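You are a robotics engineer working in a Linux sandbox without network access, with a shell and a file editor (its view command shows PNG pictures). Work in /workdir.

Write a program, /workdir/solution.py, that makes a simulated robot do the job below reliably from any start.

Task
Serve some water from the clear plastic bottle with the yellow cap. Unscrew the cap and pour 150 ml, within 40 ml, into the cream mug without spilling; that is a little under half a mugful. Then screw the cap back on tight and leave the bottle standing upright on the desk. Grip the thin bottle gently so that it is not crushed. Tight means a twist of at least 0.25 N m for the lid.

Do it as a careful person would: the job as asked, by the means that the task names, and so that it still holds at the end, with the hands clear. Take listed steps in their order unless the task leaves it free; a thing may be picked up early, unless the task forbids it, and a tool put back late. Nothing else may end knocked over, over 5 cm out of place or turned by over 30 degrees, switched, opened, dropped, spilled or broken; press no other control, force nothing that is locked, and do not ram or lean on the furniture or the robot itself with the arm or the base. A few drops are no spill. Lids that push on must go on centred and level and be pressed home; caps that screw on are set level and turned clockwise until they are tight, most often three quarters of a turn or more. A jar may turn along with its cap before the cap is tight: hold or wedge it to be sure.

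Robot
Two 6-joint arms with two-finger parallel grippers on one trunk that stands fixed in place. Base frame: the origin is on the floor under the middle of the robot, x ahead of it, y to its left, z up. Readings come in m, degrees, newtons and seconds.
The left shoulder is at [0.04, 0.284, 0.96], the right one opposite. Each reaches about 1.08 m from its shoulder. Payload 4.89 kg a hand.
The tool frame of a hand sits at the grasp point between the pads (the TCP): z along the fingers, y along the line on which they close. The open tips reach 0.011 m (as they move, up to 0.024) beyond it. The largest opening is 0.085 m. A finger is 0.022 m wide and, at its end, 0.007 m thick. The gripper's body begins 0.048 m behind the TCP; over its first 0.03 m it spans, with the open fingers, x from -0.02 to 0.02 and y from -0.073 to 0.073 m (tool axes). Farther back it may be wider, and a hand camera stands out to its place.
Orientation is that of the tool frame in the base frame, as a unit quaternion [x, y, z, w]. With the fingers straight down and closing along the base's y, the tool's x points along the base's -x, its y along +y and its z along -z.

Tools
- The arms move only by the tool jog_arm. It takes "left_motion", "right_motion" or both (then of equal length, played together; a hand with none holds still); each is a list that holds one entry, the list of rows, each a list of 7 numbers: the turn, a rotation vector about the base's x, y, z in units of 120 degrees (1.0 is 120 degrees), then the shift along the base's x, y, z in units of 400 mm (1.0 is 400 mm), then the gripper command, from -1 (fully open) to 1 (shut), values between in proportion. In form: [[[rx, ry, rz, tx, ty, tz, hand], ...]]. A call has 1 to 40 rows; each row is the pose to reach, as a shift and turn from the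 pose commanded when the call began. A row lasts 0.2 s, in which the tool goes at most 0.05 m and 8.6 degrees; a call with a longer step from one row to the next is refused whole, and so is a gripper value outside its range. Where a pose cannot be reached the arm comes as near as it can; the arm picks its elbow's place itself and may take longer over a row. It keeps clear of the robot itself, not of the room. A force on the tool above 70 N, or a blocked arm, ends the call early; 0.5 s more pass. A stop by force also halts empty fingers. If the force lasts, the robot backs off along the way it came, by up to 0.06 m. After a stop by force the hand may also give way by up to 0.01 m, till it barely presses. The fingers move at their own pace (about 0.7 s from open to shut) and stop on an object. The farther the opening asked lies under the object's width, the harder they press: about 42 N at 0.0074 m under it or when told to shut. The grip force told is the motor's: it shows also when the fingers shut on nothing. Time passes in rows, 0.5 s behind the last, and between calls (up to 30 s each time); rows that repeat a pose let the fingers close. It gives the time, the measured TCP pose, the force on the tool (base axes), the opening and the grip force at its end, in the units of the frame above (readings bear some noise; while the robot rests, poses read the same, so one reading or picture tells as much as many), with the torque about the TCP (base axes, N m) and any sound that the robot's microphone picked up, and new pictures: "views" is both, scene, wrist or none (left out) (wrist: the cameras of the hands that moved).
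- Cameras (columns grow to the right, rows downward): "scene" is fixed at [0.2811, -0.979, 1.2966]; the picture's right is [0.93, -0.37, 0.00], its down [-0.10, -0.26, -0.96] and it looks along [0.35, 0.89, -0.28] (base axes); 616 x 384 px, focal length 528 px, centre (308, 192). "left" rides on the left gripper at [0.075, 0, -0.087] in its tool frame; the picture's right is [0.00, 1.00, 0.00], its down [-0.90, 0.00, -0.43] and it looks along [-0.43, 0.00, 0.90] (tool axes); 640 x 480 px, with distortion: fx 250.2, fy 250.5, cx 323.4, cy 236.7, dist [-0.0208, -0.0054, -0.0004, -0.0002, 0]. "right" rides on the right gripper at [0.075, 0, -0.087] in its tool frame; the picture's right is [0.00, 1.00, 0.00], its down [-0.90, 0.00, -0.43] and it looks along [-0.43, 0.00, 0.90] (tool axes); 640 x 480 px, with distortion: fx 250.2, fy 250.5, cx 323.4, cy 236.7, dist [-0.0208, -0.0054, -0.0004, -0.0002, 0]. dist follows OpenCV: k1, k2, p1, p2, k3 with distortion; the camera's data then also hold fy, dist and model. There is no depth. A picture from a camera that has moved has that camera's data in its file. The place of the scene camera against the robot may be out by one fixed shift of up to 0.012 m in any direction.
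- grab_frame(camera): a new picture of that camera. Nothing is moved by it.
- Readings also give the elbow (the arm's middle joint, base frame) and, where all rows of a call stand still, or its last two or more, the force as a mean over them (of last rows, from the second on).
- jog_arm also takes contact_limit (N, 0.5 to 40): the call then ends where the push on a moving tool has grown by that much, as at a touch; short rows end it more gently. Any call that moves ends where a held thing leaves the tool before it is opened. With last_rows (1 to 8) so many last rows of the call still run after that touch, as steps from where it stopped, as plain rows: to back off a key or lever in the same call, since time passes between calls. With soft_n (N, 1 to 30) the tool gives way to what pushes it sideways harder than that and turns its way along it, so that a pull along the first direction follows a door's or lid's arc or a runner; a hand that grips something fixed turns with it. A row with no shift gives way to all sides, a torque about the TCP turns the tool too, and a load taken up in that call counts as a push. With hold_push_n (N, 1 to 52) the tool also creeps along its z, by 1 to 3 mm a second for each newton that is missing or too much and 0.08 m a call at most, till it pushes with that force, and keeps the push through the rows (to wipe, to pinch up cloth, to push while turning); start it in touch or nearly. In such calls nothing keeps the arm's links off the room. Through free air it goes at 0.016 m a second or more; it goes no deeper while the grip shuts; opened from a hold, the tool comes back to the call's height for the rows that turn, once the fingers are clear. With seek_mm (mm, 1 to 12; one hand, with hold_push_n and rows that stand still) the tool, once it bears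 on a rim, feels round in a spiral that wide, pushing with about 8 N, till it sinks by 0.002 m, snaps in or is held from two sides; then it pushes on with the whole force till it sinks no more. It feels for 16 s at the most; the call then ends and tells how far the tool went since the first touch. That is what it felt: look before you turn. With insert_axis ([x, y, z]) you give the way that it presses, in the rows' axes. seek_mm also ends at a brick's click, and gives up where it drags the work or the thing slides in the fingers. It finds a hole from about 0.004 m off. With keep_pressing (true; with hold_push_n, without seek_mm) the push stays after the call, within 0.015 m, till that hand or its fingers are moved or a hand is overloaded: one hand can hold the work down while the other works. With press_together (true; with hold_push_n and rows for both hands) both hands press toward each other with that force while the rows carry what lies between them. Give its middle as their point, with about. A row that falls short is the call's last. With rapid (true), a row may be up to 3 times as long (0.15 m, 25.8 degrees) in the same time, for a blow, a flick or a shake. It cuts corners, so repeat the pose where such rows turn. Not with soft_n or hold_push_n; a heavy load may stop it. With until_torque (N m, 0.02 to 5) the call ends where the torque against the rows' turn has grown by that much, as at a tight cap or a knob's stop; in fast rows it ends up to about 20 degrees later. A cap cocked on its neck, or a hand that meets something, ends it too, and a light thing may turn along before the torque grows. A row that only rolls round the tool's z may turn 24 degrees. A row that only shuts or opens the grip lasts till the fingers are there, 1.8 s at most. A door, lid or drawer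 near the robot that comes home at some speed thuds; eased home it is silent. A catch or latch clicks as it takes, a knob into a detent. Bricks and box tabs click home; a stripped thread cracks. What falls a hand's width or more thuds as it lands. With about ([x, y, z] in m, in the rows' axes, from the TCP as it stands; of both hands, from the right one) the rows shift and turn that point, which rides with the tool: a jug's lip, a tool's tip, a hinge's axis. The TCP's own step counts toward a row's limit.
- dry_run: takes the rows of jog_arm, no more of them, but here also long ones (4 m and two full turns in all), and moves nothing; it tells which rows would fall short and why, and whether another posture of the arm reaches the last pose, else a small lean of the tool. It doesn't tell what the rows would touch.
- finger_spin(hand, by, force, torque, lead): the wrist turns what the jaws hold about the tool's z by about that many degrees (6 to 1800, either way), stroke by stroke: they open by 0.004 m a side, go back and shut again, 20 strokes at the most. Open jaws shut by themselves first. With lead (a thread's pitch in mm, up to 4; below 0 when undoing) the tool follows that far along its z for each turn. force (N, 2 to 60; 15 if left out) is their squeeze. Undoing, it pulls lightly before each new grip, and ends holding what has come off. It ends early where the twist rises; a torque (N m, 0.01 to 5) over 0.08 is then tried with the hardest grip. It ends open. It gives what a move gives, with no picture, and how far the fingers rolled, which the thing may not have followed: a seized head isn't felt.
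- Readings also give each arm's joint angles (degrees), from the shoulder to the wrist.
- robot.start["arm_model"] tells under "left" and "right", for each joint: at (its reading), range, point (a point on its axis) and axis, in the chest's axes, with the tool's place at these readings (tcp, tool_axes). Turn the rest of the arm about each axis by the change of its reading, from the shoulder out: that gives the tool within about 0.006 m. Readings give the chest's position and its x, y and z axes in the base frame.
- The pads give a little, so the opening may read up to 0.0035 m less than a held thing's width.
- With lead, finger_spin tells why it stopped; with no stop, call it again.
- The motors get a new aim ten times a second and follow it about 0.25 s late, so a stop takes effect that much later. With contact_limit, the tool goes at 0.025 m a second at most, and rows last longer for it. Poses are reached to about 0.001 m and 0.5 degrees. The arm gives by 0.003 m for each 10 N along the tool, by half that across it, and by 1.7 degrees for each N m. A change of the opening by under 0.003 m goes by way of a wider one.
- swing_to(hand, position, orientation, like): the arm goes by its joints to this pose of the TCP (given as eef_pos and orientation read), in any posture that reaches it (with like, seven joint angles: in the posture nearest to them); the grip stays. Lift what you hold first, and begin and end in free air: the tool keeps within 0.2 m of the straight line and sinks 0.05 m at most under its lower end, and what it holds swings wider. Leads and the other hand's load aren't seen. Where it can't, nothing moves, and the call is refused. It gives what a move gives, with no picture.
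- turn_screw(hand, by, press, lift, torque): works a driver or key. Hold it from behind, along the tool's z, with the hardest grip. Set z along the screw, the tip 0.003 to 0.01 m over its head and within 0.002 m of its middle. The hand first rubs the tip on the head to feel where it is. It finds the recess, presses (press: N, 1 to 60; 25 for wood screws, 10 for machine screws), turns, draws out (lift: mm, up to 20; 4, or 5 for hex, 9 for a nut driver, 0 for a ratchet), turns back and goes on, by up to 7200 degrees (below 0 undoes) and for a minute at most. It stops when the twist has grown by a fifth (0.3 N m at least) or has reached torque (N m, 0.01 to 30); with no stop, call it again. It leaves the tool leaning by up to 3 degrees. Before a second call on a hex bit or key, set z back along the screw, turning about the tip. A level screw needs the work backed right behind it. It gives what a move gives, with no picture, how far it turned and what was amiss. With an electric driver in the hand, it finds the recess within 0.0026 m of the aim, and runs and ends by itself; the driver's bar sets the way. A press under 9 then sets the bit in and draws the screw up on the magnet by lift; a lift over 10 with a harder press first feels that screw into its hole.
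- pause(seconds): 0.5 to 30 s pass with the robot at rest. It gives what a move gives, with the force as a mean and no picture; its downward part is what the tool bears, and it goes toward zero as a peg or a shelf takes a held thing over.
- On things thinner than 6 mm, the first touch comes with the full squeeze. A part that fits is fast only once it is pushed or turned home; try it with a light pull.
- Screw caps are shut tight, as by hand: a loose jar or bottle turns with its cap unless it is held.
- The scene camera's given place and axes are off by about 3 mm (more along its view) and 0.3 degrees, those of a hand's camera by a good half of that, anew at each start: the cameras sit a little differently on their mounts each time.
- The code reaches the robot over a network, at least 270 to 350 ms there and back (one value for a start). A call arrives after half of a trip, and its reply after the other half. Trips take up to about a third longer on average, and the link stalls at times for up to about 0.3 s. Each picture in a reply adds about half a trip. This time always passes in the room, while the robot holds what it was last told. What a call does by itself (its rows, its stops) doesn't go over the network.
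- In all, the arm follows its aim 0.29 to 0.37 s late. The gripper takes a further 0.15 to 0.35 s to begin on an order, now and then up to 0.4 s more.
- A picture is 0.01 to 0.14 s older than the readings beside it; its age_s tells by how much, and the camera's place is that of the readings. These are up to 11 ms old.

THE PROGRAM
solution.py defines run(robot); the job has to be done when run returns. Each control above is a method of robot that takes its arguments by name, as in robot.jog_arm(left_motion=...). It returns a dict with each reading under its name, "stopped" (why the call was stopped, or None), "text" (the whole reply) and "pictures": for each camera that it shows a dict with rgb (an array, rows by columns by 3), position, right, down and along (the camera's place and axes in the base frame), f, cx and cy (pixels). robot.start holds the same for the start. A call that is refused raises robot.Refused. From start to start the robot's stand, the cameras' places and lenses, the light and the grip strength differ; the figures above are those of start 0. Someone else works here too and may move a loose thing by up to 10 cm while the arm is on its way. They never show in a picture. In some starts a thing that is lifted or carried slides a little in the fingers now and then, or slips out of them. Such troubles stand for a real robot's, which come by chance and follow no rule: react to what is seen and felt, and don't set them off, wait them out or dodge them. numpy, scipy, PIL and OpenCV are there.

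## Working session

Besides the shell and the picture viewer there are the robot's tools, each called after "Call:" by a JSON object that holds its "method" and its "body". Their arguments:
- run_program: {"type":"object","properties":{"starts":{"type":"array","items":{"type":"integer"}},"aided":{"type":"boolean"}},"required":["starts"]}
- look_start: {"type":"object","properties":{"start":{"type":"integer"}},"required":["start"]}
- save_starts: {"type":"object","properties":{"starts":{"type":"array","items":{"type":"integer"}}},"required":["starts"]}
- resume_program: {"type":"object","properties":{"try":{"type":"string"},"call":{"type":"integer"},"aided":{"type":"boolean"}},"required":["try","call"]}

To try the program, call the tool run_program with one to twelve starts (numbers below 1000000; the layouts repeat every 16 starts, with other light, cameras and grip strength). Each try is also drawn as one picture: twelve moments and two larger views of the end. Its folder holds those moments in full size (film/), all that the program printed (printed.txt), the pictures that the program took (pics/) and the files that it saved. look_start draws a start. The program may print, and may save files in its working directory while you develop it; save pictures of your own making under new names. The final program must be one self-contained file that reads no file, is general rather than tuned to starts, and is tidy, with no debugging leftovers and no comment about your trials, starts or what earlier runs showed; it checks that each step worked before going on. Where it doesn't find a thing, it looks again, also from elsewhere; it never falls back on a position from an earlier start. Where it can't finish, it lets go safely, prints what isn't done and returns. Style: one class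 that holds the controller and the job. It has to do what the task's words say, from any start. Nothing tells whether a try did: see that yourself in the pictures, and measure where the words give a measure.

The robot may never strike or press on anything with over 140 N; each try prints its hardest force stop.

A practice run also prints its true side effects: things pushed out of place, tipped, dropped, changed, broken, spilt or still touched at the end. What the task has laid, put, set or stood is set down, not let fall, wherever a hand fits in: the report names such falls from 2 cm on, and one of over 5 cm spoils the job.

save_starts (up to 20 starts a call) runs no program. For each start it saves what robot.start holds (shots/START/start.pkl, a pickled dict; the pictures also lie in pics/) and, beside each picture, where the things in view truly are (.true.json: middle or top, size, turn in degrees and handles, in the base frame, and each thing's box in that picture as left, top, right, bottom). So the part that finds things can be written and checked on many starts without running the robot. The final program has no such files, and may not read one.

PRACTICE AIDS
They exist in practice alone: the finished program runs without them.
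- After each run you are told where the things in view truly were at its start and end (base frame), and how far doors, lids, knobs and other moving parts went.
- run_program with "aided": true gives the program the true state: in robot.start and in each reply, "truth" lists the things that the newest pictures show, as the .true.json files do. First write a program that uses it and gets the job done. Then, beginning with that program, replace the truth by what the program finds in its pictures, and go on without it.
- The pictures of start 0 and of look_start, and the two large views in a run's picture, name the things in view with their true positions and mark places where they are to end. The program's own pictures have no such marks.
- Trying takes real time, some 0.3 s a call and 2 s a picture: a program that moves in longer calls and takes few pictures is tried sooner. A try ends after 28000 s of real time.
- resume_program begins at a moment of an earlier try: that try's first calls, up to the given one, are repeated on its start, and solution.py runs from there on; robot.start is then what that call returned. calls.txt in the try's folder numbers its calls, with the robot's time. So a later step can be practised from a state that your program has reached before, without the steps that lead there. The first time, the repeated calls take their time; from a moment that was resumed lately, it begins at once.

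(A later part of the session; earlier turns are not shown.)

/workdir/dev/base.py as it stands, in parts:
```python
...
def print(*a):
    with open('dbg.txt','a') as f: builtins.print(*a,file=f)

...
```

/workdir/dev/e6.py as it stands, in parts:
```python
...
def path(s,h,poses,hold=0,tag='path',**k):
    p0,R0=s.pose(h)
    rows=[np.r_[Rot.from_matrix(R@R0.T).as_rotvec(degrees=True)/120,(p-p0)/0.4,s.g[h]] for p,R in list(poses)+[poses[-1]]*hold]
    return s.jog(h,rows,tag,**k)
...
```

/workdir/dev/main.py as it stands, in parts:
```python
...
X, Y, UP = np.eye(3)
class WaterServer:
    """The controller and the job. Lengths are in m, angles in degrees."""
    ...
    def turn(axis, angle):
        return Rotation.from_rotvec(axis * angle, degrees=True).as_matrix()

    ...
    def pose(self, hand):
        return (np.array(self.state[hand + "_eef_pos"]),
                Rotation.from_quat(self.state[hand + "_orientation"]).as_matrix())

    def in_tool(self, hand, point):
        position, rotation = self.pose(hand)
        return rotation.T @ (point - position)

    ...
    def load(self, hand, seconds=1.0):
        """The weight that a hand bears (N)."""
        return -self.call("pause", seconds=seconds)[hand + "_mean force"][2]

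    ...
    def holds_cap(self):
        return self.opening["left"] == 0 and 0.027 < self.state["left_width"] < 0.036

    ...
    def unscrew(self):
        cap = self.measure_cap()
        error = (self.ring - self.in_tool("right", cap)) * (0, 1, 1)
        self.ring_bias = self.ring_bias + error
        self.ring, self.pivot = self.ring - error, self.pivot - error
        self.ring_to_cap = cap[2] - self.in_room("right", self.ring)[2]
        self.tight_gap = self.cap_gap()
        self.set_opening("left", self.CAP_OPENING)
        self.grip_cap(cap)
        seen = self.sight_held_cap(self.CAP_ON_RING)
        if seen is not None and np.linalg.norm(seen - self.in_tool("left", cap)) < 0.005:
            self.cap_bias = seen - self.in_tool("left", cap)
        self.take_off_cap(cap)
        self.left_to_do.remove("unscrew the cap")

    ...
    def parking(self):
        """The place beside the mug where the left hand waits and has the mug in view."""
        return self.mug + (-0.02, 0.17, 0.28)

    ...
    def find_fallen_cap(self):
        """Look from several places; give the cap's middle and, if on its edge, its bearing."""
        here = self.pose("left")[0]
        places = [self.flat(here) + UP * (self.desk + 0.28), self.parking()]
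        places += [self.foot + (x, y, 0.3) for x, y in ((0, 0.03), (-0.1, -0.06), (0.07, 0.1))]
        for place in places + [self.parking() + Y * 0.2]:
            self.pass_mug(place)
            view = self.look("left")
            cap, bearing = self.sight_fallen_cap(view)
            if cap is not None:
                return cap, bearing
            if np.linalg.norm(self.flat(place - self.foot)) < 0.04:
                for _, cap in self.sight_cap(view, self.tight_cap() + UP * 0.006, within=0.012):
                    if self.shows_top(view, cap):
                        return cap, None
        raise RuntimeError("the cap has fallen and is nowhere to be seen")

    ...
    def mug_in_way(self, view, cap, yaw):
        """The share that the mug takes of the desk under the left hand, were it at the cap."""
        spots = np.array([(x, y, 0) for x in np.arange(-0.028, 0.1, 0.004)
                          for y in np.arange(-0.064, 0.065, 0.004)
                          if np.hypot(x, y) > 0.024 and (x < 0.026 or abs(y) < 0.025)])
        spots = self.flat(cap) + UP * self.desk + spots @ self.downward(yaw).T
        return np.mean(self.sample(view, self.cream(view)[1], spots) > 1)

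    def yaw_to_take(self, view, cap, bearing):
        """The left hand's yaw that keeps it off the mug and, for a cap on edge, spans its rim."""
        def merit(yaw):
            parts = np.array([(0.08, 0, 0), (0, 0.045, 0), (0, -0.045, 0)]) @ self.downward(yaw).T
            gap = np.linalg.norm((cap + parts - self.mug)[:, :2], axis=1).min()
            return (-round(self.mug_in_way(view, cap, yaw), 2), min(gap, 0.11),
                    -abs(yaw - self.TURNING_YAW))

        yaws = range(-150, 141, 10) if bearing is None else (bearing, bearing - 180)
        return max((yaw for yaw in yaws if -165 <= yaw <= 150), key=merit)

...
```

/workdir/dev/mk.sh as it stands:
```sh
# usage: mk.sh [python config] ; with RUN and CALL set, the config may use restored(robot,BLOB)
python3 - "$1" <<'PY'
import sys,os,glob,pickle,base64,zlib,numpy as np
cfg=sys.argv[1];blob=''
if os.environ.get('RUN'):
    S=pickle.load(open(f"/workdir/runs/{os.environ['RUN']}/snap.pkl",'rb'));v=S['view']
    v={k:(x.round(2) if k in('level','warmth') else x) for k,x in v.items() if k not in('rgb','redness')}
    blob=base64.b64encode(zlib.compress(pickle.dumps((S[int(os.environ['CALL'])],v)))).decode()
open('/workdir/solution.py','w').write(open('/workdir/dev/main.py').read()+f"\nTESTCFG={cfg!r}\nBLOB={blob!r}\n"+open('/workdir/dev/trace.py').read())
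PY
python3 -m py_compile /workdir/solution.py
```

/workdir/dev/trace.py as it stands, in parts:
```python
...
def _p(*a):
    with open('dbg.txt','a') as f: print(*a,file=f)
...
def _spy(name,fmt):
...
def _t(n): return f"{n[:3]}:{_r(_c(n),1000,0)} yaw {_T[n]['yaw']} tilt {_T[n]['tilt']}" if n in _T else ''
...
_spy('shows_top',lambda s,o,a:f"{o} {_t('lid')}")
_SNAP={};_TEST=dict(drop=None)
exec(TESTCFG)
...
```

View /workdir/dev/z.png

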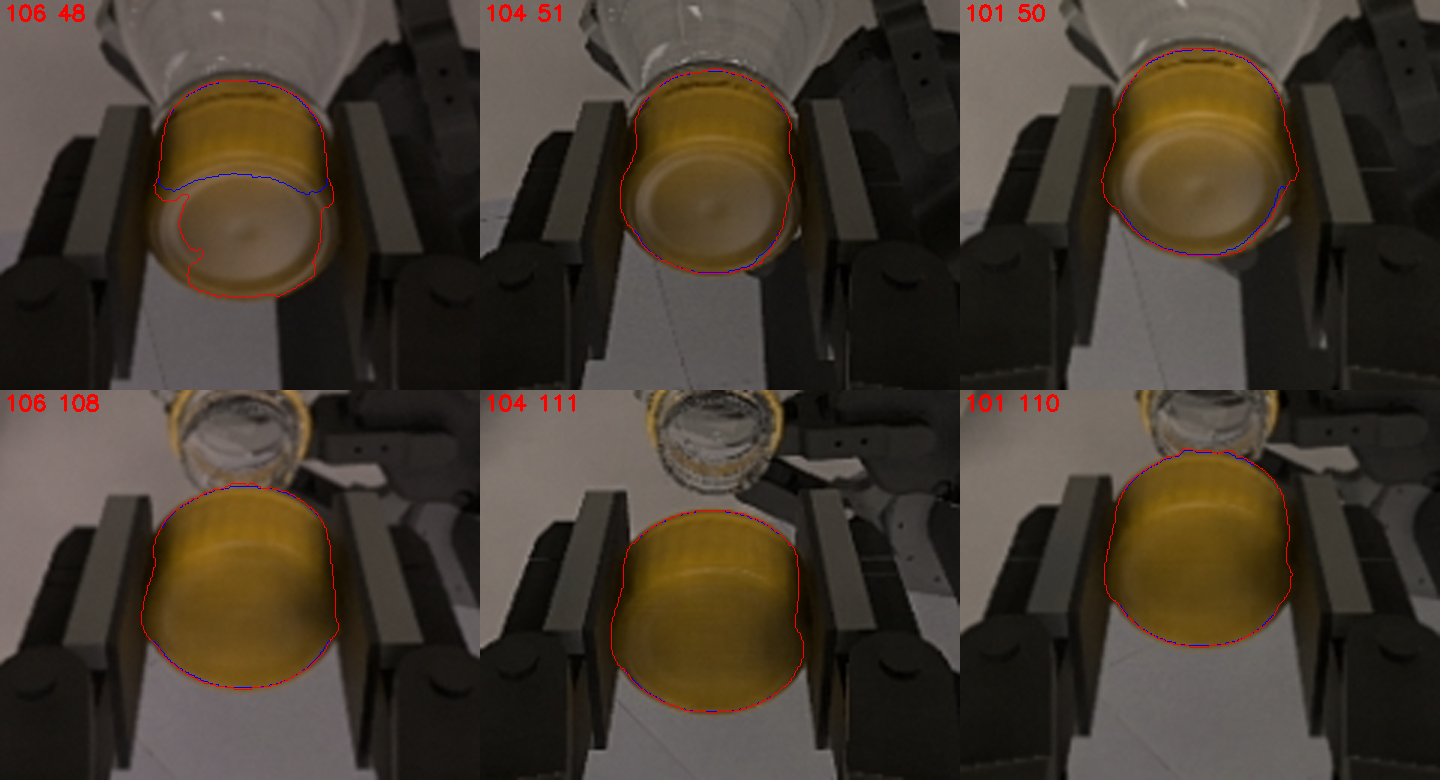

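```bash
cd /workdir; sed -i 's/np.linalg.norm(seen - self.in_tool("left", cap)) < 0.005:/np.linalg.norm(seen - self.in_tool("left", cap)) < 0.01:/' dev/main.py; grep -n 'in_tool("left", cap)) <' dev/main.py; cp dev/main.py dev/main_v4.py
python3 - <<'E'
s=open('/workdir/dev/trace.py').read()
if 'yaw_to_take' not in s:
    s=s.replace("_SNAP={};","_spy('yaw_to_take',lambda s,o,a:f\"{o} share {s.mug_in_way(a[0],a[1],o):.3f} {_t('mug')}\")\n_spy('touch_desk',lambda s,o,a:f\"{o} {a[1:]}\")\n_SNAP={};")
open('/workdir/dev/trace.py','w').write(s)
E
bash dev/mk.sh "$(cat dev/drop.cfg)"
```

```text
690:        if seen is not None and np.linalg.norm(seen - self.in_tool("left", cap)) < 0.01:
```

Call:
{"method": "run_program", "body": {"starts": [26,28,29,32,34,35], "aided": true}}

```text
start 26: the program ran to its end; ended at 377 s after 171 calls; force stops 0; side effects: none; picture: runs/029_start26/film.png
truly, at the start (base frame, m): water bottle middle [0.8, 0.0, 0.856], turned 0.0 degrees; mug middle [0.74, 0.212, 0.797], turned -90.0 degrees; lid middle [0.8, 0.0, 0.96], turned 0.0 degrees
truly, at the end (base frame, m): water bottle middle [0.659, -0.025, 0.856], turned -2.0 degrees; mug middle [0.74, 0.212, 0.797], turned -90.0 degrees; lid middle [0.659, -0.025, 0.96], turned -21.0 degrees; clear tape roll middle [0.951, -0.122, 0.756], turned -90.0 degrees; empty tape core middle [0.972, 0.033, 0.787], turned 100.0 degrees; tape spindle middle [0.972, 0.037, 0.787], turned 90.0 degrees; tape dispenser middle [0.962, 0.037, 0.776], turned -90.0 degrees
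truly, parts that move: tape end slides from 0 (shut) to 90 (open) mm: 0 at the start, 0 to 0 on the way, 0 at the end; cable flap turns from 0 (shut) to 100 (open) degrees: 27 at the start, 27 to 27 on the way, 27 at the end; front right aerial turns from 0 (shut) to -75 (open) degrees: -16.2 at the start, -16.2 to -16.2 on the way, -16.2 at the end; right aerial turns from 0 (shut) to -75 (open) degrees: -5.1 at the start, -5.1 to -5.1 on the way, -5.1 at the end; router power button slides from 0 (shut) to 2 (open) mm: -0 at the start, -0 to -0 on the way, -0 at the end; rear right aerial turns from 0 (shut) to 75 (open) degrees: 8.5 at the start, 8.5 to 8.5 on the way, 8.5 at the end
Poured 161 ml.
Done.

start 28: the program ran to its end; ended at 372 s after 161 calls; force stops 0; side effects: none; picture: runs/029_start28/film.png
truly, at the start (base frame, m): water bottle middle [0.8, 0.0, 0.856], turned 0.0 degrees; mug middle [0.74, 0.212, 0.797], turned -90.0 degrees; lid middle [0.8, 0.0, 0.96], turned 0.0 degrees
truly, at the end (base frame, m): water bottle middle [0.721, 0.039, 0.856], turned -2.0 degrees; mug middle [0.74, 0.212, 0.797], turned -90.0 degrees; lid middle [0.721, 0.039, 0.96], turned 160.0 degrees; tape end middle [0.927, -0.121, 0.756], slid to 0.0 (shut 0.0, open 0.09); clear tape roll middle [0.951, -0.122, 0.756], turned -90.0 degrees; tape dispenser middle [0.962, 0.037, 0.776], turned -90.0 degrees; empty tape core middle [0.972, 0.033, 0.787], turned 100.0 degrees; tape spindle middle [0.972, 0.037, 0.787], turned 90.0 degrees
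truly, parts that move: tape end slides from 0 (shut) to 90 (open) mm: 0 at the start, 0 to 0 on the way, 0 at the end; cable flap turns from 0 (shut) to 100 (open) degrees: 27 at the start, 27 to 27 on the way, 27 at the end; front right aerial turns from 0 (shut) to -75 (open) degrees: -16.2 at the start, -16.2 to -16.2 on the way, -16.2 at the end; right aerial turns from 0 (shut) to -75 (open) degrees: -5.1 at the start, -5.1 to -5.1 on the way, -5.1 at the end; rear right aerial turns from 0 (shut) to 75 (open) degrees: 8.5 at the start, 8.5 to 8.5 on the way, 8.5 at the end; router power button slides from 0 (shut) to 2 (open) mm: -0 at the start, -0 to -0 on the way, -0 at the end
Poured 147 ml.
Done.

start 29: the program ran to its end; ended at 303 s after 141 calls; force stops 0; side effects: none; picture: runs/029_start29/film.png
truly, at the start (base frame, m): water bottle middle [0.8, -0.05, 0.856], turned 0.0 degrees; mug middle [0.74, 0.162, 0.797], turned -90.0 degrees; lid middle [0.8, -0.05, 0.96], turned 0.0 degrees
truly, at the end (base frame, m): water bottle middle [0.706, 0.017, 0.856], turned -4.0 degrees; mug middle [0.74, 0.162, 0.797], turned -90.0 degrees; lid middle [0.793, 0.162, 0.766], turned 123.0 degrees; tape end middle [0.927, -0.171, 0.756], slid to 0.0 (shut 0.0, open 0.09); tape dispenser middle [0.962, -0.013, 0.776], turned -90.0 degrees; empty tape core middle [0.972, -0.017, 0.787], turned 100.0 degrees; tape spindle middle [0.972, -0.013, 0.787], turned 90.0 degrees; clear tape roll middle [0.951, -0.172, 0.756], turned -90.0 degrees; front right aerial middle [1.02, 0.353, 0.82], turned to -16.2 degrees (shut 0.0, open -75.0); network plug middle [1.026, 0.429, 0.779], turned -99.0 degrees; router power plug middle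 [1.048, 0.523, 0.777], turned -99.0 degrees
truly, parts that move: tape end slides from 0 (shut) to 90 (open) mm: 0 at the start, 0 to 0 on the way, 0 at the end; cable flap turns from 0 (shut) to 100 (open) degrees: 27 at the start, 27 to 27 on the way, 27 at the end; front right aerial turns from 0 (shut) to -75 (open) degrees: -16.2 at the start, -16.2 to -16.2 on the way, -16.2 at the end; right aerial turns from 0 (shut) to -75 (open) degrees: -5.1 at the start, -5.1 to -5.1 on the way, -5.1 at the end; rear right aerial turns from 0 (shut) to 75 (open) degrees: 8.5 at the start, 8.5 to 8.5 on the way, 8.5 at the end; router power button slides from 0 (shut) to 2 (open) mm: -0 at the start, -0 to -0 on the way, -0 at the end; front left aerial turns from 0 (shut) to 75 (open) degrees: 63.7 at the start, 63.7 to 63.7 on the way, 63.7 at the end
Poured 150 ml.
Stopping: the cap has fallen and is nowhere to be seen.
Not done: screw the cap back on.

start 32: the program ran to its end; ended at 153 s after 75 calls; force stops 0; side effects: bottle/cap on the floor; picture: runs/029_start32/film.png
truly, at the start (base frame, m): water bottle middle [0.8, 0.05, 0.856], turned 0.0 degrees; mug middle [0.74, 0.262, 0.797], turned -90.0 degrees; lid middle [0.8, 0.05, 0.96], turned 0.0 degrees
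truly, at the end (base frame, m): water bottle middle [0.739, 0.075, 0.856], turned 2.0 degrees; mug middle [0.74, 0.262, 0.797], turned -90.0 degrees; clear tape roll middle [0.951, -0.072, 0.756], turned -90.0 degrees; tape dispenser middle [0.962, 0.087, 0.776], turned -90.0 degrees; empty tape core middle [0.972, 0.084, 0.787], turned 100.0 degrees; tape spindle middle [0.972, 0.087, 0.787], turned 90.0 degrees; front right aerial middle [1.02, 0.453, 0.82], turned to -16.2 degrees (shut 0.0, open -75.0); network plug middle [1.026, 0.529, 0.779], turned -99.0 degrees; router power plug middle [1.048, 0.623, 0.777], turned -99.0 degrees
truly, parts that move: tape end slides from 0 (shut) to 90 (open) mm: 0 at the start, 0 to 0 on the way, 0 at the end; cable flap turns from 0 (shut) to 100 (open) degrees: 27 at the start, 27 to 27 on the way, 27 at the end; front right aerial turns from 0 (shut) to -75 (open) degrees: -16.2 at the start, -16.2 to -16.2 on the way, -16.2 at the end; right aerial turns from 0 (shut) to -75 (open) degrees: -5.1 at the start, -5.1 to -5.1 on the way, -5.1 at the end; pairing button slides from 0 (shut) to 2 (open) mm: -0 at the start, -0 to -0 on the way, -0 at the end; router power button slides from 0 (shut) to 2 (open) mm: -0 at the start, -0 to -0 on the way, -0 at the end; front left aerial turns from 0 (shut) to 75 (open) degrees: 63.7 at the start, 63.7 to 63.7 on the way, 63.7 at the end
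Stopping: the cap has fallen and is nowhere to be seen.
Not done: pour the water, screw the cap back on.

start 34: the program ran to its end; ended at 525 s after 219 calls; force stops 0; side effects: none; picture: runs/029_start34/film.png
truly, at the start (base frame, m): water bottle middle [0.8, -0.05, 0.856], turned 0.0 degrees; mug middle [0.74, 0.162, 0.797], turned -90.0 degrees; lid middle [0.8, -0.05, 0.96], turned 0.0 degrees
truly, at the end (base frame, m): water bottle middle [0.704, 0.008, 0.856], turned -1.0 degrees; mug middle [0.74, 0.162, 0.797], turned -90.0 degrees; lid middle [0.704, 0.008, 0.96], turned -147.0 degrees; tape end middle [0.927, -0.171, 0.756], slid to 0.0 (shut 0.0, open 0.09); tape dispenser middle [0.962, -0.013, 0.776], turned -90.0 degrees; empty tape core middle [0.972, -0.017, 0.787], turned 100.0 degrees; tape spindle middle [0.972, -0.013, 0.787], turned 90.0 degrees; clear tape roll middle [0.951, -0.172, 0.756], turned -90.0 degrees
truly, parts that move: tape end slides from 0 (shut) to 90 (open) mm: 0 at the start, 0 to 0 on the way, 0 at the end; cable flap turns from 0 (shut) to 100 (open) degrees: 27 at the start, 27 to 27 on the way, 27 at the end; front right aerial turns from 0 (shut) to -75 (open) degrees: -16.2 at the start, -16.2 to -16.2 on the way, -16.2 at the end; right aerial turns from 0 (shut) to -75 (open) degrees: -5.1 at the start, -5.1 to -5.1 on the way, -5.1 at the end; rear right aerial turns from 0 (shut) to 75 (open) degrees: 8.5 at the start, 8.5 to 8.5 on the way, 8.5 at the end; pairing button slides from 0 (shut) to 2 (open) mm: -0 at the start, -0 to -0 on the way, -0 at the end; wi-fi button slides from 0 (shut) to 2 (open) mm: -0 at the start, -0 to -0 on the way, -0 at the end; front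 left aerial turns from 0 (shut) to 75 (open) degrees: 63.7 at the start, 63.7 to 63.7 on the way, 63.7 at the end
Poured 153 ml.
Done.

start 35: the program ran to its end; ended at 383 s after 184 calls; force stops 0; side effects: none; picture: runs/029_start35/film.png
truly, at the start (base frame, m): water bottle middle [0.8, 0.05, 0.856], turned 0.0 degrees; mug middle [0.74, 0.262, 0.797], turned -90.0 degrees; lid middle [0.8, 0.05, 0.96], turned 0.0 degrees
truly, at the end (base frame, m): water bottle middle [0.735, 0.074, 0.856], turned -9.0 degrees; mug middle [0.74, 0.262, 0.797], turned -90.0 degrees; lid middle [0.735, 0.074, 0.96], turned 122.0 degrees; tape end middle [0.927, -0.071, 0.756], slid to 0.0 (shut 0.0, open 0.09); clear tape roll middle [0.951, -0.072, 0.756], turned -90.0 degrees; tape dispenser middle [0.962, 0.087, 0.776], turned -90.0 degrees; empty tape core middle [0.972, 0.083, 0.787], turned 100.0 degrees; tape spindle middle [0.972, 0.087, 0.787], turned 90.0 degrees
truly, parts that move: tape end slides from 0 (shut) to 90 (open) mm: 0 at the start, 0 to 0 on the way, 0 at the end; cable flap turns from 0 (shut) to 100 (open) degrees: 27 at the start, 27 to 27 on the way, 27 at the end; front right aerial turns from 0 (shut) to -75 (open) degrees: -16.2 at the start, -16.2 to -16.2 on the way, -16.2 at the end; right aerial turns from 0 (shut) to -75 (open) degrees: -5.1 at the start, -5.1 to -5.1 on the way, -5.1 at the end; rear right aerial turns from 0 (shut) to 75 (open) degrees: 8.5 at the start, 8.5 to 8.5 on the way, 8.5 at the end; pairing button slides from 0 (shut) to 2 (open) mm: -0 at the start, -0 to -0 on the way, -0 at the end; router power button slides from 0 (shut) to 2 (open) mm: -0 at the start, -0 to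 -0 on the way, -0 at the end
Poured 144 ml.
Done.
```

```bash
cd /workdir; python3 - <<'E'
import glob,re,numpy as np
for d in sorted(glob.glob('runs/01[6-9]_*')+glob.glob('runs/02[6-9]_*')):
    try: L=open(d+'/dbg.txt').read().split('\n')
    except: continue
    last=None;ph='';ev=[];lc=None
    for l in L:
        if l.startswith('#'):
            p=l.split();ph=p[0]+p[2];
            if 'heard' in l: ev.append(ph+':'+l.split('heard:')[1][:10])
            if 'STOP' in l and ('left the' in l or 'leaves' in l or 'held' in l or 'slip' in l): ev.append(ph+':'+l.split('STOP')[1][:70])
        if l.startswith('DROP'): ev.append('DROP')
        m=re.search(r'sight_ring \[(.*?)\]',l)
        if m:
            v=np.array(eval(m.group(1)))
            if last is not None and np.abs(v-last).max()>7 and 'squeeze' not in ph and 'stand_bottle' not in ph: ev.append(f"{ph}:ring{(v-last).round().astype(int).tolist()}")
            last=v
        m=re.search(r'sight_held_cap \[(.*?)\]',l)
        if m:
            v=np.array(eval(m.group(1)))
            if lc is not None and np.abs(v-lc).max()>3.5 and 'DROP' not in ev: ev.append(f"cap{(v-lc).round().astype(int).tolist()}")
            lc=v
    print(d[5:],*ev)
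E
```

```text
016_start0 #122catch_thread/seat_cap/shift: row 4: it sank and bears again, or is held from two sides the left to
017_start1 #21carry/move/shift:ring[-24, 1, -1] cap[0, 0, -7]
017_start2 cap[0, 0, -6]
017_start4 #63carry/move/shift:ring[-25, 0, -2] #77carry/move/shift:ring[-14, 1, -1] #149catch_thread/seat_cap/shift: row 4: it sank and bears again, or is held from two sides the left to
017_start5 #80pour/tilt_to:ring[2, -2, 15] #84pour/tilt_to:ring[-2, 2, -13]
017_start6 cap[-1, -2, -4] #61carry/move/shift:ring[-30, 0, -4]
017_start7 #77pour/tilt_to:ring[2, -3, 14] #83pour/tilt_to:ring[-2, 2, -12]
019_start10
019_start11 #21carry/move/shift:ring[-32, 0, -2]
019_start12
019_start13
019_start14 #120catch_thread/seat_cap/shift: row 4: it sank and bears again, or is held from two sides the left to
019_start15 #115catch_thread/seat_cap/shift: row 4: it sank and bears again, or is held from two sides the left to
019_start19
019_start20
019_start21 #64carry/move/shift:ring[-17, 0, -5] #78carry/move/shift:ring[-29, 0, -2]
019_start22 #21carry/move/shift:ring[-13, 0, -4] cap[-1, 0, -8] cap[0, 0, -4]
019_start8
019_start9 cap[1, -2, -4] #63carry/move/shift:ring[-20, 0, -1] #80carry/move/shift:ring[-42, 1, 1] #146catch_thread/seat_cap/shift: row 4: it sank and bears again, or is held from two sides the left to
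026_start24 DROP #149screw_on/seat_cap/shift: row 4: it sank and bears again, or is held from two sides the left to
026_start25 DROP #58pass_mug/move/shift: thud #195screw_on/seat_cap/shift: row 4: it sank and bears again, or is held from two sides the left to
026_start26 DROP #55pass_mug/move/shift: thud
026_start27 DROP #54pass_mug/move/shift: thud
028_start101
028_start102
028_start103 #21carry/move/shift:ring[-15, 1, -5]
028_start104 cap[0, 0, -11]
028_start105 #112screw_on/seat_cap/shift: row 4: it sank and bears again, or is held from two sides the left to
028_start106
028_start107 #113screw_on/seat_cap/shift: row 4: it sank and bears again, or is held from two sides the left to
028_start108
028_start109
028_start110 #63carry/move/shift:ring[-22, 0, -2] #132screw_on/seat_cap/shift: row 4: it sank and bears again, or is held from two sides the left to
028_start111
028_start112
029_start26 DROP #55pass_mug/move/shift: thud #156screw_on/seat_cap/shift: row 4: it sank and bears again, or is held from two sides the left to
029_start28 DROP #112pass_mug/move/shift: thud
029_start29 DROP #110seat_cap/roll_left/shift: thud
029_start32 DROP #54pass_mug/move/shift: thud, thu
029_start34 DROP #108pass_mug/move/shift: thud #198screw_on/seat_cap/shift: row 4: it sank and bears again, or is held from two sides the left to
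029_start35 #23carry/move/shift:ring[-30, 2, -1] #72carry/move/shift:ring[-23, 0, -1] DROP
```

```bash
cd /workdir; python3 - <<'E'
s=open('dev/main.py').read()
a='''        for place in places + [self.parking() + Y * 0.2]:
'''
b='''        for place in places + [self.parking() + Y * 0.2, self.mug + (0.1, 0, 0.28)]:
'''
assert a in s;open('dev/main.py','w').write(s.replace(a,b))
E
cat > dev/move.cfg <<'E'
import os
_n=int(''.join(c for c in os.getcwd().split('start')[-1] if c.isdigit()))
_A=WaterServer.turn(UP,35)
_B=[(0,0.08,0.115),(0,-0.09,0.115),(-0.08,0,0.115),(0.035,0.02,0.115),(-0.05,0.06,0.07),(-0.03,-0.06,0.07)][_n%6]
_M=[((0.05,-0.035),50),((0.04,0.057),25),((-0.03,-0.05),50),((0.07,0),-1),((0,-0.06),25),((0.02,0.02),50)][_n%6]
_O=dict(b=_A@(_B[0],_B[1],0),m=np.r_[_M[0],0],on=False)
_nb=WaterServer.note_bottle
def note_bottle(s,cap):
    if _O['b'] is not None and s.foot is not None and 0<s.in_tool('right',s.foot)[2]<_B[2] and abs(s.in_tool('right',s.foot)[1])<0.01 and s.pose('right')[0][2]<0.9:
        _O['b']=None;_p('BOTTLE MOVED',_B)
    _nb(s,cap if _O['b'] is None else cap+_O['b'])
WaterServer.note_bottle=note_bottle
_sm=WaterServer.sight_mug
def sight_mug(s,view):
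    o=_sm(s,view)
    if _O['m'] is not None and s.bottle_lifted and s.holds_cap() and s.tilt>_M[1]: _O['m']=None;_p('MUG MOVED',_M)
    return o if o is None or _O['m'] is None or not s.holds_cap() else o+_O['m']
WaterServer.sight_mug=sight_mug
E
bash dev/mk.sh "$(cat dev/move.cfg)"
```

```text
(no output)
```

Call:
{"method": "run_program", "body": {"starts": [36,37,38,39,40,41], "aided": true}}

```text
start 36: the program ran to its end; ended at 312 s after 154 calls; force stops 0; side effects: none; picture: runs/030_start36/film.png
truly, at the start (base frame, m): water bottle middle [0.8, 0.0, 0.856], turned 0.0 degrees; mug middle [0.74, 0.212, 0.797], turned -90.0 degrees; lid middle [0.8, 0.0, 0.96], turned 0.0 degrees
truly, at the end (base frame, m): water bottle middle [0.719, 0.041, 0.856], turned -2.0 degrees; mug middle [0.74, 0.212, 0.797], turned -90.0 degrees; lid middle [0.719, 0.041, 0.96], turned 72.0 degrees; tape end middle [0.927, -0.121, 0.756], slid to 0.0 (shut 0.0, open 0.09); clear tape roll middle [0.951, -0.122, 0.756], turned -90.0 degrees; tape dispenser middle [0.962, 0.037, 0.776], turned -90.0 degrees; empty tape core middle [0.972, 0.033, 0.787], turned 100.0 degrees; tape spindle middle [0.972, 0.037, 0.787], turned 90.0 degrees
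truly, parts that move: tape end slides from 0 (shut) to 90 (open) mm: 0 at the start, 0 to 0 on the way, 0 at the end; cable flap turns from 0 (shut) to 100 (open) degrees: 27 at the start, 27 to 27 on the way, 27 at the end; front right aerial turns from 0 (shut) to -75 (open) degrees: -16.2 at the start, -16.2 to -16.2 on the way, -16.2 at the end; right aerial turns from 0 (shut) to -75 (open) degrees: -5.1 at the start, -5.1 to -5.1 on the way, -5.1 at the end; rear right aerial turns from 0 (shut) to 75 (open) degrees: 8.5 at the start, 8.5 to 8.5 on the way, 8.5 at the end
Poured 139 ml.
Done.

start 37: the program ran to its end; ended at 318 s after 155 calls; force stops 0; side effects: none; picture: runs/030_start37/film.png
truly, at the start (base frame, m): water bottle middle [0.8, -0.05, 0.856], turned 0.0 degrees; mug middle [0.74, 0.162, 0.797], turned -90.0 degrees; lid middle [0.8, -0.05, 0.96], turned 0.0 degrees
truly, at the end (base frame, m): water bottle middle [0.71, 0.021, 0.856], turned -11.0 degrees; mug middle [0.74, 0.162, 0.797], turned -90.0 degrees; lid middle [0.71, 0.021, 0.96], turned 63.0 degrees; tape end middle [0.927, -0.171, 0.756], slid to 0.0 (shut 0.0, open 0.09); tape dispenser middle [0.962, -0.013, 0.776], turned -90.0 degrees; empty tape core middle [0.972, -0.017, 0.787], turned 100.0 degrees; tape spindle middle [0.972, -0.013, 0.787], turned 90.0 degrees; clear tape roll middle [0.951, -0.172, 0.756], turned -90.0 degrees
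truly, parts that move: tape end slides from 0 (shut) to 90 (open) mm: 0 at the start, 0 to 0 on the way, 0 at the end; cable flap turns from 0 (shut) to 100 (open) degrees: 27 at the start, 27 to 27 on the way, 27 at the end; front right aerial turns from 0 (shut) to -75 (open) degrees: -16.2 at the start, -16.2 to -16.2 on the way, -16.2 at the end; right aerial turns from 0 (shut) to -75 (open) degrees: -5.1 at the start, -5.1 to -5.1 on the way, -5.1 at the end; rear right aerial turns from 0 (shut) to 75 (open) degrees: 8.5 at the start, 8.5 to 8.5 on the way, 8.5 at the end
Poured 143 ml.
Done.

start 38: the program ran to its end; ended at 337 s after 148 calls; force stops 0; side effects: none; picture: runs/030_start38/film.png
truly, at the start (base frame, m): water bottle middle [0.8, 0.05, 0.856], turned 0.0 degrees; mug middle [0.74, 0.262, 0.797], turned -90.0 degrees; lid middle [0.8, 0.05, 0.96], turned 0.0 degrees
truly, at the end (base frame, m): water bottle middle [0.747, 0.084, 0.856], turned -2.0 degrees; mug middle [0.74, 0.262, 0.797], turned -90.0 degrees; lid middle [0.747, 0.084, 0.96], turned 69.0 degrees; tape end middle [0.927, -0.071, 0.756], slid to 0.0 (shut 0.0, open 0.09); clear tape roll middle [0.951, -0.072, 0.756], turned -90.0 degrees; tape dispenser middle [0.962, 0.087, 0.776], turned -90.0 degrees; empty tape core middle [0.972, 0.083, 0.787], turned 100.0 degrees; tape spindle middle [0.972, 0.087, 0.787], turned 90.0 degrees
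truly, parts that move: tape end slides from 0 (shut) to 90 (open) mm: 0 at the start, 0 to 0 on the way, 0 at the end; cable flap turns from 0 (shut) to 100 (open) degrees: 27 at the start, 27 to 27 on the way, 27 at the end; front right aerial turns from 0 (shut) to -75 (open) degrees: -16.2 at the start, -16.2 to -16.2 on the way, -16.2 at the end; right aerial turns from 0 (shut) to -75 (open) degrees: -5.1 at the start, -5.1 to -5.1 on the way, -5.1 at the end; rear right aerial turns from 0 (shut) to 75 (open) degrees: 8.5 at the start, 8.5 to 8.5 on the way, 8.5 at the end
Poured 146 ml.
Done.

start 39: the program ran to its end; ended at 307 s after 147 calls; force stops 0; side effects: none; picture: runs/030_start39/film.png
truly, at the start (base frame, m): water bottle middle [0.8, 0.0, 0.856], turned 0.0 degrees; mug middle [0.74, 0.212, 0.797], turned -90.0 degrees; lid middle [0.8, 0.0, 0.96], turned 0.0 degrees
truly, at the end (base frame, m): water bottle middle [0.723, 0.044, 0.856], turned -9.0 degrees; mug middle [0.74, 0.212, 0.797], turned -90.0 degrees; lid middle [0.723, 0.044, 0.96], turned 65.0 degrees; tape end middle [0.927, -0.121, 0.756], slid to 0.0 (shut 0.0, open 0.09); clear tape roll middle [0.951, -0.122, 0.756], turned -90.0 degrees; tape dispenser middle [0.962, 0.037, 0.776], turned -90.0 degrees; empty tape core middle [0.972, 0.033, 0.787], turned 100.0 degrees; tape spindle middle [0.972, 0.037, 0.787], turned 90.0 degrees
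truly, parts that move: tape end slides from 0 (shut) to 90 (open) mm: 0 at the start, 0 to 0 on the way, 0 at the end; cable flap turns from 0 (shut) to 100 (open) degrees: 27 at the start, 27 to 27 on the way, 27 at the end; front right aerial turns from 0 (shut) to -75 (open) degrees: -16.2 at the start, -16.2 to -16.2 on the way, -16.2 at the end; right aerial turns from 0 (shut) to -75 (open) degrees: -5.1 at the start, -5.1 to -5.1 on the way, -5.1 at the end; rear right aerial turns from 0 (shut) to 75 (open) degrees: 8.5 at the start, 8.5 to 8.5 on the way, 8.5 at the end
Poured 166 ml.
Done.

start 40: the program ran to its end; ended at 307 s after 150 calls; force stops 0; side effects: none; picture: runs/030_start40/film.png
truly, at the start (base frame, m): water bottle middle [0.8, -0.05, 0.856], turned 0.0 degrees; mug middle [0.74, 0.162, 0.797], turned -90.0 degrees; lid middle [0.8, -0.05, 0.96], turned 0.0 degrees
truly, at the end (base frame, m): water bottle middle [0.7, 0.004, 0.856], turned 0.0 degrees; mug middle [0.74, 0.162, 0.797], turned -90.0 degrees; lid middle [0.7, 0.004, 0.96], turned 73.0 degrees; tape end middle [0.927, -0.171, 0.756], slid to 0.0 (shut 0.0, open 0.09); tape dispenser middle [0.962, -0.013, 0.776], turned -90.0 degrees; clear tape roll middle [0.951, -0.172, 0.756], turned -90.0 degrees; empty tape core middle [0.972, -0.017, 0.787], turned 100.0 degrees; tape spindle middle [0.972, -0.013, 0.787], turned 90.0 degrees
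truly, parts that move: tape end slides from 0 (shut) to 90 (open) mm: 0 at the start, 0 to 0 on the way, 0 at the end; cable flap turns from 0 (shut) to 100 (open) degrees: 27 at the start, 27 to 27 on the way, 27 at the end; front right aerial turns from 0 (shut) to -75 (open) degrees: -16.2 at the start, -16.2 to -16.2 on the way, -16.2 at the end; right aerial turns from 0 (shut) to -75 (open) degrees: -5.1 at the start, -5.1 to -5.1 on the way, -5.1 at the end; rear right aerial turns from 0 (shut) to 75 (open) degrees: 8.5 at the start, 8.5 to 8.5 on the way, 8.5 at the end
Poured 163 ml.
Done.

start 41: the program ran to its end; ended at 342 s after 167 calls; force stops 0; side effects: none; picture: runs/030_start41/film.png
truly, at the start (base frame, m): water bottle middle [0.8, 0.05, 0.856], turned 0.0 degrees; mug middle [0.74, 0.262, 0.797], turned -90.0 degrees; lid middle [0.8, 0.05, 0.96], turned 0.0 degrees
truly, at the end (base frame, m): water bottle middle [0.746, 0.077, 0.856], turned -10.0 degrees; mug middle [0.74, 0.262, 0.797], turned -90.0 degrees; lid middle [0.746, 0.077, 0.96], turned 73.0 degrees; tape end middle [0.927, -0.071, 0.756], slid to 0.0 (shut 0.0, open 0.09); clear tape roll middle [0.951, -0.072, 0.756], turned -90.0 degrees; tape dispenser middle [0.962, 0.087, 0.776], turned -90.0 degrees; empty tape core middle [0.972, 0.083, 0.787], turned 100.0 degrees; tape spindle middle [0.972, 0.087, 0.787], turned 90.0 degrees
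truly, parts that move: tape end slides from 0 (shut) to 90 (open) mm: 0 at the start, 0 to 0 on the way, 0 at the end; cable flap turns from 0 (shut) to 100 (open) degrees: 27 at the start, 27 to 27 on the way, 27 at the end; front right aerial turns from 0 (shut) to -75 (open) degrees: -16.2 at the start, -16.2 to -16.2 on the way, -16.2 at the end; right aerial turns from 0 (shut) to -75 (open) degrees: -5.1 at the start, -5.1 to -5.1 on the way, -5.1 at the end; rear right aerial turns from 0 (shut) to 75 (open) degrees: 8.5 at the start, 8.5 to 8.5 on the way, 8.5 at the end
Poured 156 ml.
Done.
```

```bash
cd /workdir; for s in 36 37 38 39 40 41; do echo == $s; grep "MOVED\|STOP\|None" runs/030_start$s/dbg.txt | grep -v "stand_bottle\|cap_lifts\|tighten" | cut -c1-120; grep "note_bottle" runs/030_start$s/dbg.txt | awk '{printf "%s%s%s%s ",$1,$3,$4,$5}'; echo; grep "sight_mug" runs/030_start$s/dbg.txt | tail -7| awk '{printf "%s%s%s ",$1,$3,$4}'; echo; done
```

```text
== 36
BOTTLE MOVED (0, 0.08, 0.115)
MUG MOVED ((0.05, -0.035), 50)
#139 t=283 screw_on/seat_cap/shift L [719.6, 41.7, 974.2] F[-0.9, -0.5, 0.3] T0.0 w31.1 g45.1 j168 rg15.6 STOP row 12: t
@3[747.4,67.4,963.7] @6[748.4,66.0,962.8] @9[751.7,65.5,958.4] @12[751.6,65.6,958.7] @15[797.7,0.3,958.3] @19[798.4,-0.7,958.3] @22[798.5,-0.4,958.3] @25[798.9,-0.4,958.1] 
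@71[738.8,227.3, @81[738.9,226.8, @84[738.6,226.4, @87[739.0,226.9, @93[738.9,227.7, @96[739.0,227.8, @99[739.0,227.0, 
== 37
BOTTLE MOVED (0, -0.09, 0.115)
#34 t=54 carry/move/shift R [721.8, 11.8, 892.8] F[0.2, -0.6, -4.8] T-0.03 w61.0 g13.1 j-0 STOP row 9: touch 
MUG MOVED ((0.04, 0.057), 25)
#139 t=286 screw_on/seat_cap/shift L [710.6, 20.6, 974.1] F[-0.2, 0.1, -0.1] T0.02 w31.4 g52.9 j168 rg14.3 STOP row 14: 
@3[848.8,-121.6,964.3] @6[849.7,-122.6,962.0] @9[850.1,-122.4,961.7] @12[798.8,-48.9,961.4] @16[799.3,-49.3,961.6] @19[799.4,-49.4,961.4] @22[799.3,-49.6,961.7] 
@22[741.9,180.2, @72[741.4,178.8, @84[741.8,178.1, @87[741.6,178.3, @93[741.5,178.4, @96[741.3,178.4, @99[741.2,179.1, 
== 38
BOTTLE MOVED (-0.08, 0, 0.115)
MUG MOVED ((-0.03, -0.05), 50)
#132 t=301 screw_on/seat_cap/shift L [746.7, 86.0, 982.3] F[-0.1, 0.3, 1.0] T0.01 w31.5 g37.9 j167 rg14.4 STOP row 12: t
#133 t=307 screw_on/seat_cap/shift L [746.9, 82.9, 975.9] F[-0.38, 0.15, 6.87] T-0.01 w31.5 g37.7 j168 rg14.1 STOP row 4
@3[727.2,8.8,964.6] @6[735.5,3.5,959.1] @9[735.7,3.2,958.3] @12[801.4,48.7,958.7] @16[800.9,48.8,958.5] @19[801.1,48.5,959.1] @22[800.9,48.2,959.3] 
@66[740.6,279.5, @74[740.7,279.0, @77[740.5,279.7, @80[740.5,279.5, @86[740.4,279.5, @89[740.3,279.4, @92[740.6,278.9, 
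== 39
BOTTLE MOVED (0.035, 0.02, 0.115)
MUG MOVED ((0.07, 0), -1)
#127 t=269 screw_on/seat_cap/shift L [722.9, 43.7, 977.4] F[0.8, 0.3, 1.0] T0.02 w31.3 g48.1 j168 rg16.5 STOP row 14: to
@3[807.6,38.6,971.1] @6[812.0,35.6,966.0] @9[815.3,35.3,961.0] @12[815.6,35.1,960.8] @15[798.7,-0.9,960.7] @19[798.2,-1.8,961.3] @22[798.3,-1.4,960.7] @25[799.2,-1.3,960.3] 
@22[739.9,229.5, @25[740.4,229.6, @66[741.0,224.3, @78[741.5,224.1, @82[741.5,224.4, @85[741.9,225.4, @88[741.8,224.4, 
== 40
BOTTLE MOVED (-0.05, 0.06, 0.07)
MUG MOVED ((0, -0.06), 25)
#135 t=277 screw_on/seat_cap/shift L [699.9, 3.9, 976.2] F[0.0, 0.3, 0.6] T0.0 w31.5 g46.5 j168 rg14.6 STOP row 13: touc
@3[718.3,-28.1,966.5] @6[720.1,-29.2,964.1] @10[720.4,-28.8,960.1] @14[722.8,-27.5,960.2] @18[798.0,-48.3,959.7] @22[798.4,-49.8,960.2] @25[798.9,-49.7,960.0] @28[799.2,-49.6,959.5] 
@28[742.3,179.1, @70[741.5,176.3, @80[741.7,175.5, @83[741.6,175.4, @89[741.5,175.5, @92[741.6,175.4, @95[741.4,175.5, 
== 41
BOTTLE MOVED (-0.03, -0.06, 0.07)
MUG MOVED ((0.02, 0.02), 50)
#152 t=307 screw_on/seat_cap/shift L [747.6, 76.6, 982.3] F[0.3, 0.4, 0.1] T0.0 w31.1 g46.6 j168 rg14.7 STOP row 11: tou
#153 t=314 screw_on/seat_cap/shift L [745.0, 77.0, 975.9] F[0.23, 0.39, 7.16] T0.01 w31.1 g46.4 j168 rg13.9 STOP row 4: 
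@3[805.9,-18.1,959.0] @6[807.6,-19.4,959.7] @9[807.6,-19.2,958.4] @12[807.7,-19.2,958.7] @15[798.0,47.1,958.8] @19[797.3,47.2,958.9] @22[797.4,47.0,959.0] @25[797.6,47.1,959.0] 
@65[737.9,275.3, @75[738.0,275.2, @78[738.0,275.4, @81[737.9,275.4, @87[738.0,275.9, @90[738.0,275.9, @93[737.9,275.8, 
```

```bash
cd /workdir; python3 - <<'E'
import glob,pickle,numpy as np,os
for d in sorted(glob.glob('runs/*')):
    f=d+'/log.pkl'
    if not os.path.exists(f): continue
    try: log=pickle.load(open(f,'rb'))
    except Exception as e: continue
    G=[(r.get('right_grasp_force'),r.get('right_width'),r.get('left_grasp_force'),r.get('left_width'),i,r.get('text','')) for i,(t,r) in enumerate(log) if isinstance(r,dict) and r.get('right_grasp_force') is not None]
    if not G: continue
    m=max(G,key=lambda g:g[0]);snd={l[:40] for g in G for l in g[5].split('\n') if 'heard' in l}
    print(d[5:],m[0],m[1],m[4],*snd,end=' | ')
E
ls runs | head -30
```

```text
002_start0 1.1 0.0634 19 | 003_start0 8.8 0.062 4 | 005_start1 14.5 0.0612 4 | 007_start1 13.9 0.0607 7 | 008_start1 15.8 0.0616 13 | 010_start0 20.5 0.0611 26 | 010_start3 18.6 0.0612 5 | 011_start0 20.9 0.061 18 | 012_start0 20.5 0.061 3 | 013_start1 14.1 0.0607 6 | 014_start1 14.1 0.0607 6 | 015_start0 13.7 0.0616 20 | 016_start0 19.2 0.0611 38 | 017_start1 18.7 0.061 24 | 017_start2 18.6 0.0612 26 | 017_start4 15.5 0.0617 28 | 017_start5 18.7 0.061 18 | 017_start6 16.9 0.0618 41 | 017_start7 18.7 0.0613 26 | 019_start10 18.5 0.061 40 | 019_start11 17.4 0.0597 130 | 019_start12 15.9 0.0615 50 | 019_start13 18.8 0.061 36 | 019_start14 21.1 0.0595 134 | 019_start15 16.7 0.0616 71 | 019_start19 17.0 0.0613 74 | 019_start20 18.0 0.0611 81 | 019_start21 17.7 0.0597 150 | 019_start22 17.6 0.0613 18 | 019_start8 19.2 0.0607 19 |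 019_start9 15.7 0.0603 104 | 026_start24 18.1 0.0613 23 | 026_start25 18.3 0.0596 196 heard: thud | 026_start26 17.2 0.0618 68 heard: thud | 026_start27 17.8 0.0613 68 heard: thud | 028_start101 18.3 0.0612 36 | 028_start102 18.2 0.0611 36 | 028_start103 17.6 0.0614 26 | 028_start104 18.3 0.0613 19 | 028_start105 15.7 0.0615 118 | 028_start106 17.0 0.0621 114 | 028_start107 14.9 0.0614 38 | 028_start108 17.7 0.0613 73 | 028_start109 18.7 0.0612 57 | 028_start110 19.7 0.0609 18 | 028_start111 19.2 0.061 127 | 028_start112 15.8 0.0617 29 | 029_start26 17.7 0.0616 47 heard: thud | 029_start28 17.5 0.0613 20 heard: thud | 029_start29 16.9 0.0613 40 heard: thud | 029_start32 18.1 0.0615 18 heard: thud, thud, thud | 029_start34 18.6 0.061 155 heard: thud | 029_start35 18.4 0.0612 59 | 030_start36 18.3 0.0612 47 | 030_start37 19.4 0.0613 25 | 030_start38 15.0 0.0614 26 | 030_start39 19.8 0.06 137 | 030_start40 15.2 0.0615 125 | 030_start41 17.2 0.0598 124 | 002_start0
003_start0
004_start0
004_start1
004_start2
004_start3
004_start4
004_start5
005_start1
006_start1
007_start1
008_start1
009_start2
010_start0
010_start3
011_start0
012_start0
013_start1
014_start1
015_start0
016_start0
017_start1
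017_start2
017_start4
017_start5
017_start6
017_start7
018_start6
019_start10
019_start11
```

```bash
cd /workdir; for d in runs/018* runs/02[0-5]_*; do echo "== $d"; ls $d | tr '\n' ' '; echo; grep -o "TESTCFG=.*" $d/solution.py | cut -c1-700; grep -h "heard" $d/dbg.txt $d/printed.txt | cut -c1-160 | head -3; grep -ho "rg[0-9.]*\| R .* g[0-9.]*" $d/dbg.txt | grep -o "g[0-9.]*$" | tr -d g | sort -n | tail -1; done 2>&1 | cut -c1-720
```

```text
== runs/018_start6
calls.txt film film.png pics printed.txt solution.py 
grep: runs/018_start6/dbg.txt: No such file or directory
grep: runs/018_start6/dbg.txt: No such file or directory
== runs/020_start6
calls.txt film film.png printed.txt solution.py 
grep: runs/020_start6/dbg.txt: No such file or directory
grep: runs/020_start6/dbg.txt: No such file or directory
== runs/021_start6
calls.txt film film.png printed.txt solution.py 
grep: runs/021_start6/dbg.txt: No such file or directory
grep: runs/021_start6/dbg.txt: No such file or directory
== runs/022_start13
calls.txt film film.png printed.txt solution.py 
grep: runs/022_start13/dbg.txt: No such file or directory
grep: runs/022_start13/dbg.txt: No such file or directory
== runs/023_start6
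calls.txt film film.png pics printed.txt solution.py 
grep: runs/023_start6/dbg.txt: No such file or directory
['heard: thud']
['heard: thud']
['heard: thud']
grep: runs/023_start6/dbg.txt: No such file or directory
== runs/024_start6
calls.txt film film.png printed.txt solution.py 
grep: runs/024_start6/dbg.txt: No such file or directory
grep: runs/024_start6/dbg.txt: No such file or directory
== runs/025_start6
calls.txt film film.png printed.txt solution.py 
grep: runs/025_start6/dbg.txt: No such file or directory
grep: runs/025_start6/dbg.txt: No such file or directory
```

```bash
cd /workdir; for d in runs/018* runs/02[0-2]_*; do echo "== $d"; wc -l $d/solution.py; cut -c1-200 $d/printed.txt | head -24; done 2>&1 | head -110
```

```text
== runs/018_start6
7 runs/018_start6/solution.py
1 [-3.35, -3.49, -3.56, -3.22, -3.31, -3.2, -3.18, -3.3, -3.21, -3.24, -3.23, -3.3] mean [-0.027 -0.027 -3.299] sd [0.101 0.145 0.118]
4 [-3.19, -3.27, -3.26, -3.21, -3.44, -3.26, -3.47, -3.19, -3.37, -3.26] mean [ 0.007 -0.033 -3.292] sd [0.055 0.084 0.1  ]
12 [-3.31, -3.27, -3.4, -3.35, -3.31, -3.28] mean [ 0.015  0.025 -3.32 ] sd [0.04  0.069 0.048]
30 [-3.32, -3.32, -3.27] mean [ 0.03   0.01  -3.303] sd [0.01  0.044 0.029]
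time_s: 411.5
left_eef_pos: [0.7206, 0.4468, 1.0336]
left_orientation: [0.002, 1.0, 0.002, -0.002]
left_contact_force: [-0.2, 0.4, -0.7]
left_mean force: [0.03, -0.08, -0.03]
left_wrist_torque: [-0.03, -0.02, -0.02]
left_width: 0.0312
left_grasp_force: 43.4
left_joint angles: [-13.9, 22.7, 0.0, 78.5, 101.0, 90.2, -14.1]
left_elbow: [0.222, 0.4519, 1.3529]
right_eef_pos: [0.8289, 0.2101, 0.9006]
right_orientation: [0.381, 0.578, 0.721, -0.017]
right_contact_force: [-0.2, -0.1, -3.6]
right_mean force: [0.02, -0.04, -3.27]
right_wrist_torque: [0.06, 0.14, 0.0]
right_width: 0.0607
right_grasp_force: 13.3
right_joint angles: [23.5, 65.7, 0.0, 45.8, 24.3, -55.6, -53.7]
right_elbow: [0.4109, -0.2604, 1.1358]
chest position: [0.0003, 0.0001, 0.9599]
== runs/020_start6
7 runs/020_start6/solution.py
0.058 0.0612 19.4 []
0.057 0.0605 24.0 []
0.056 0.0605 23.8 []
0.0553 0.0605 27.1 []
0.0545 0.06 38.8 []
== runs/021_start6
8 runs/021_start6/solution.py
0.052 0.06 35.7 []
0.04 0.06 35.5 []
0.0 0.06 36.6 []
0.06 36.2
== runs/022_start13
10 runs/022_start13/solution.py
[(-0.46, 0.45), (-0.43, 0.44), (-0.4, 0.42), (-0.35, 0.37), (-0.3, 0.32), (-0.27, 0.29), (-0.27, 0.26), (-0.22, 0.21), (-0.15, 0.16), (-0.14, 0.14), (0.0, 0.09), (-0.05, 0.06), (-0.05, 0.04), (0.01, 0
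```

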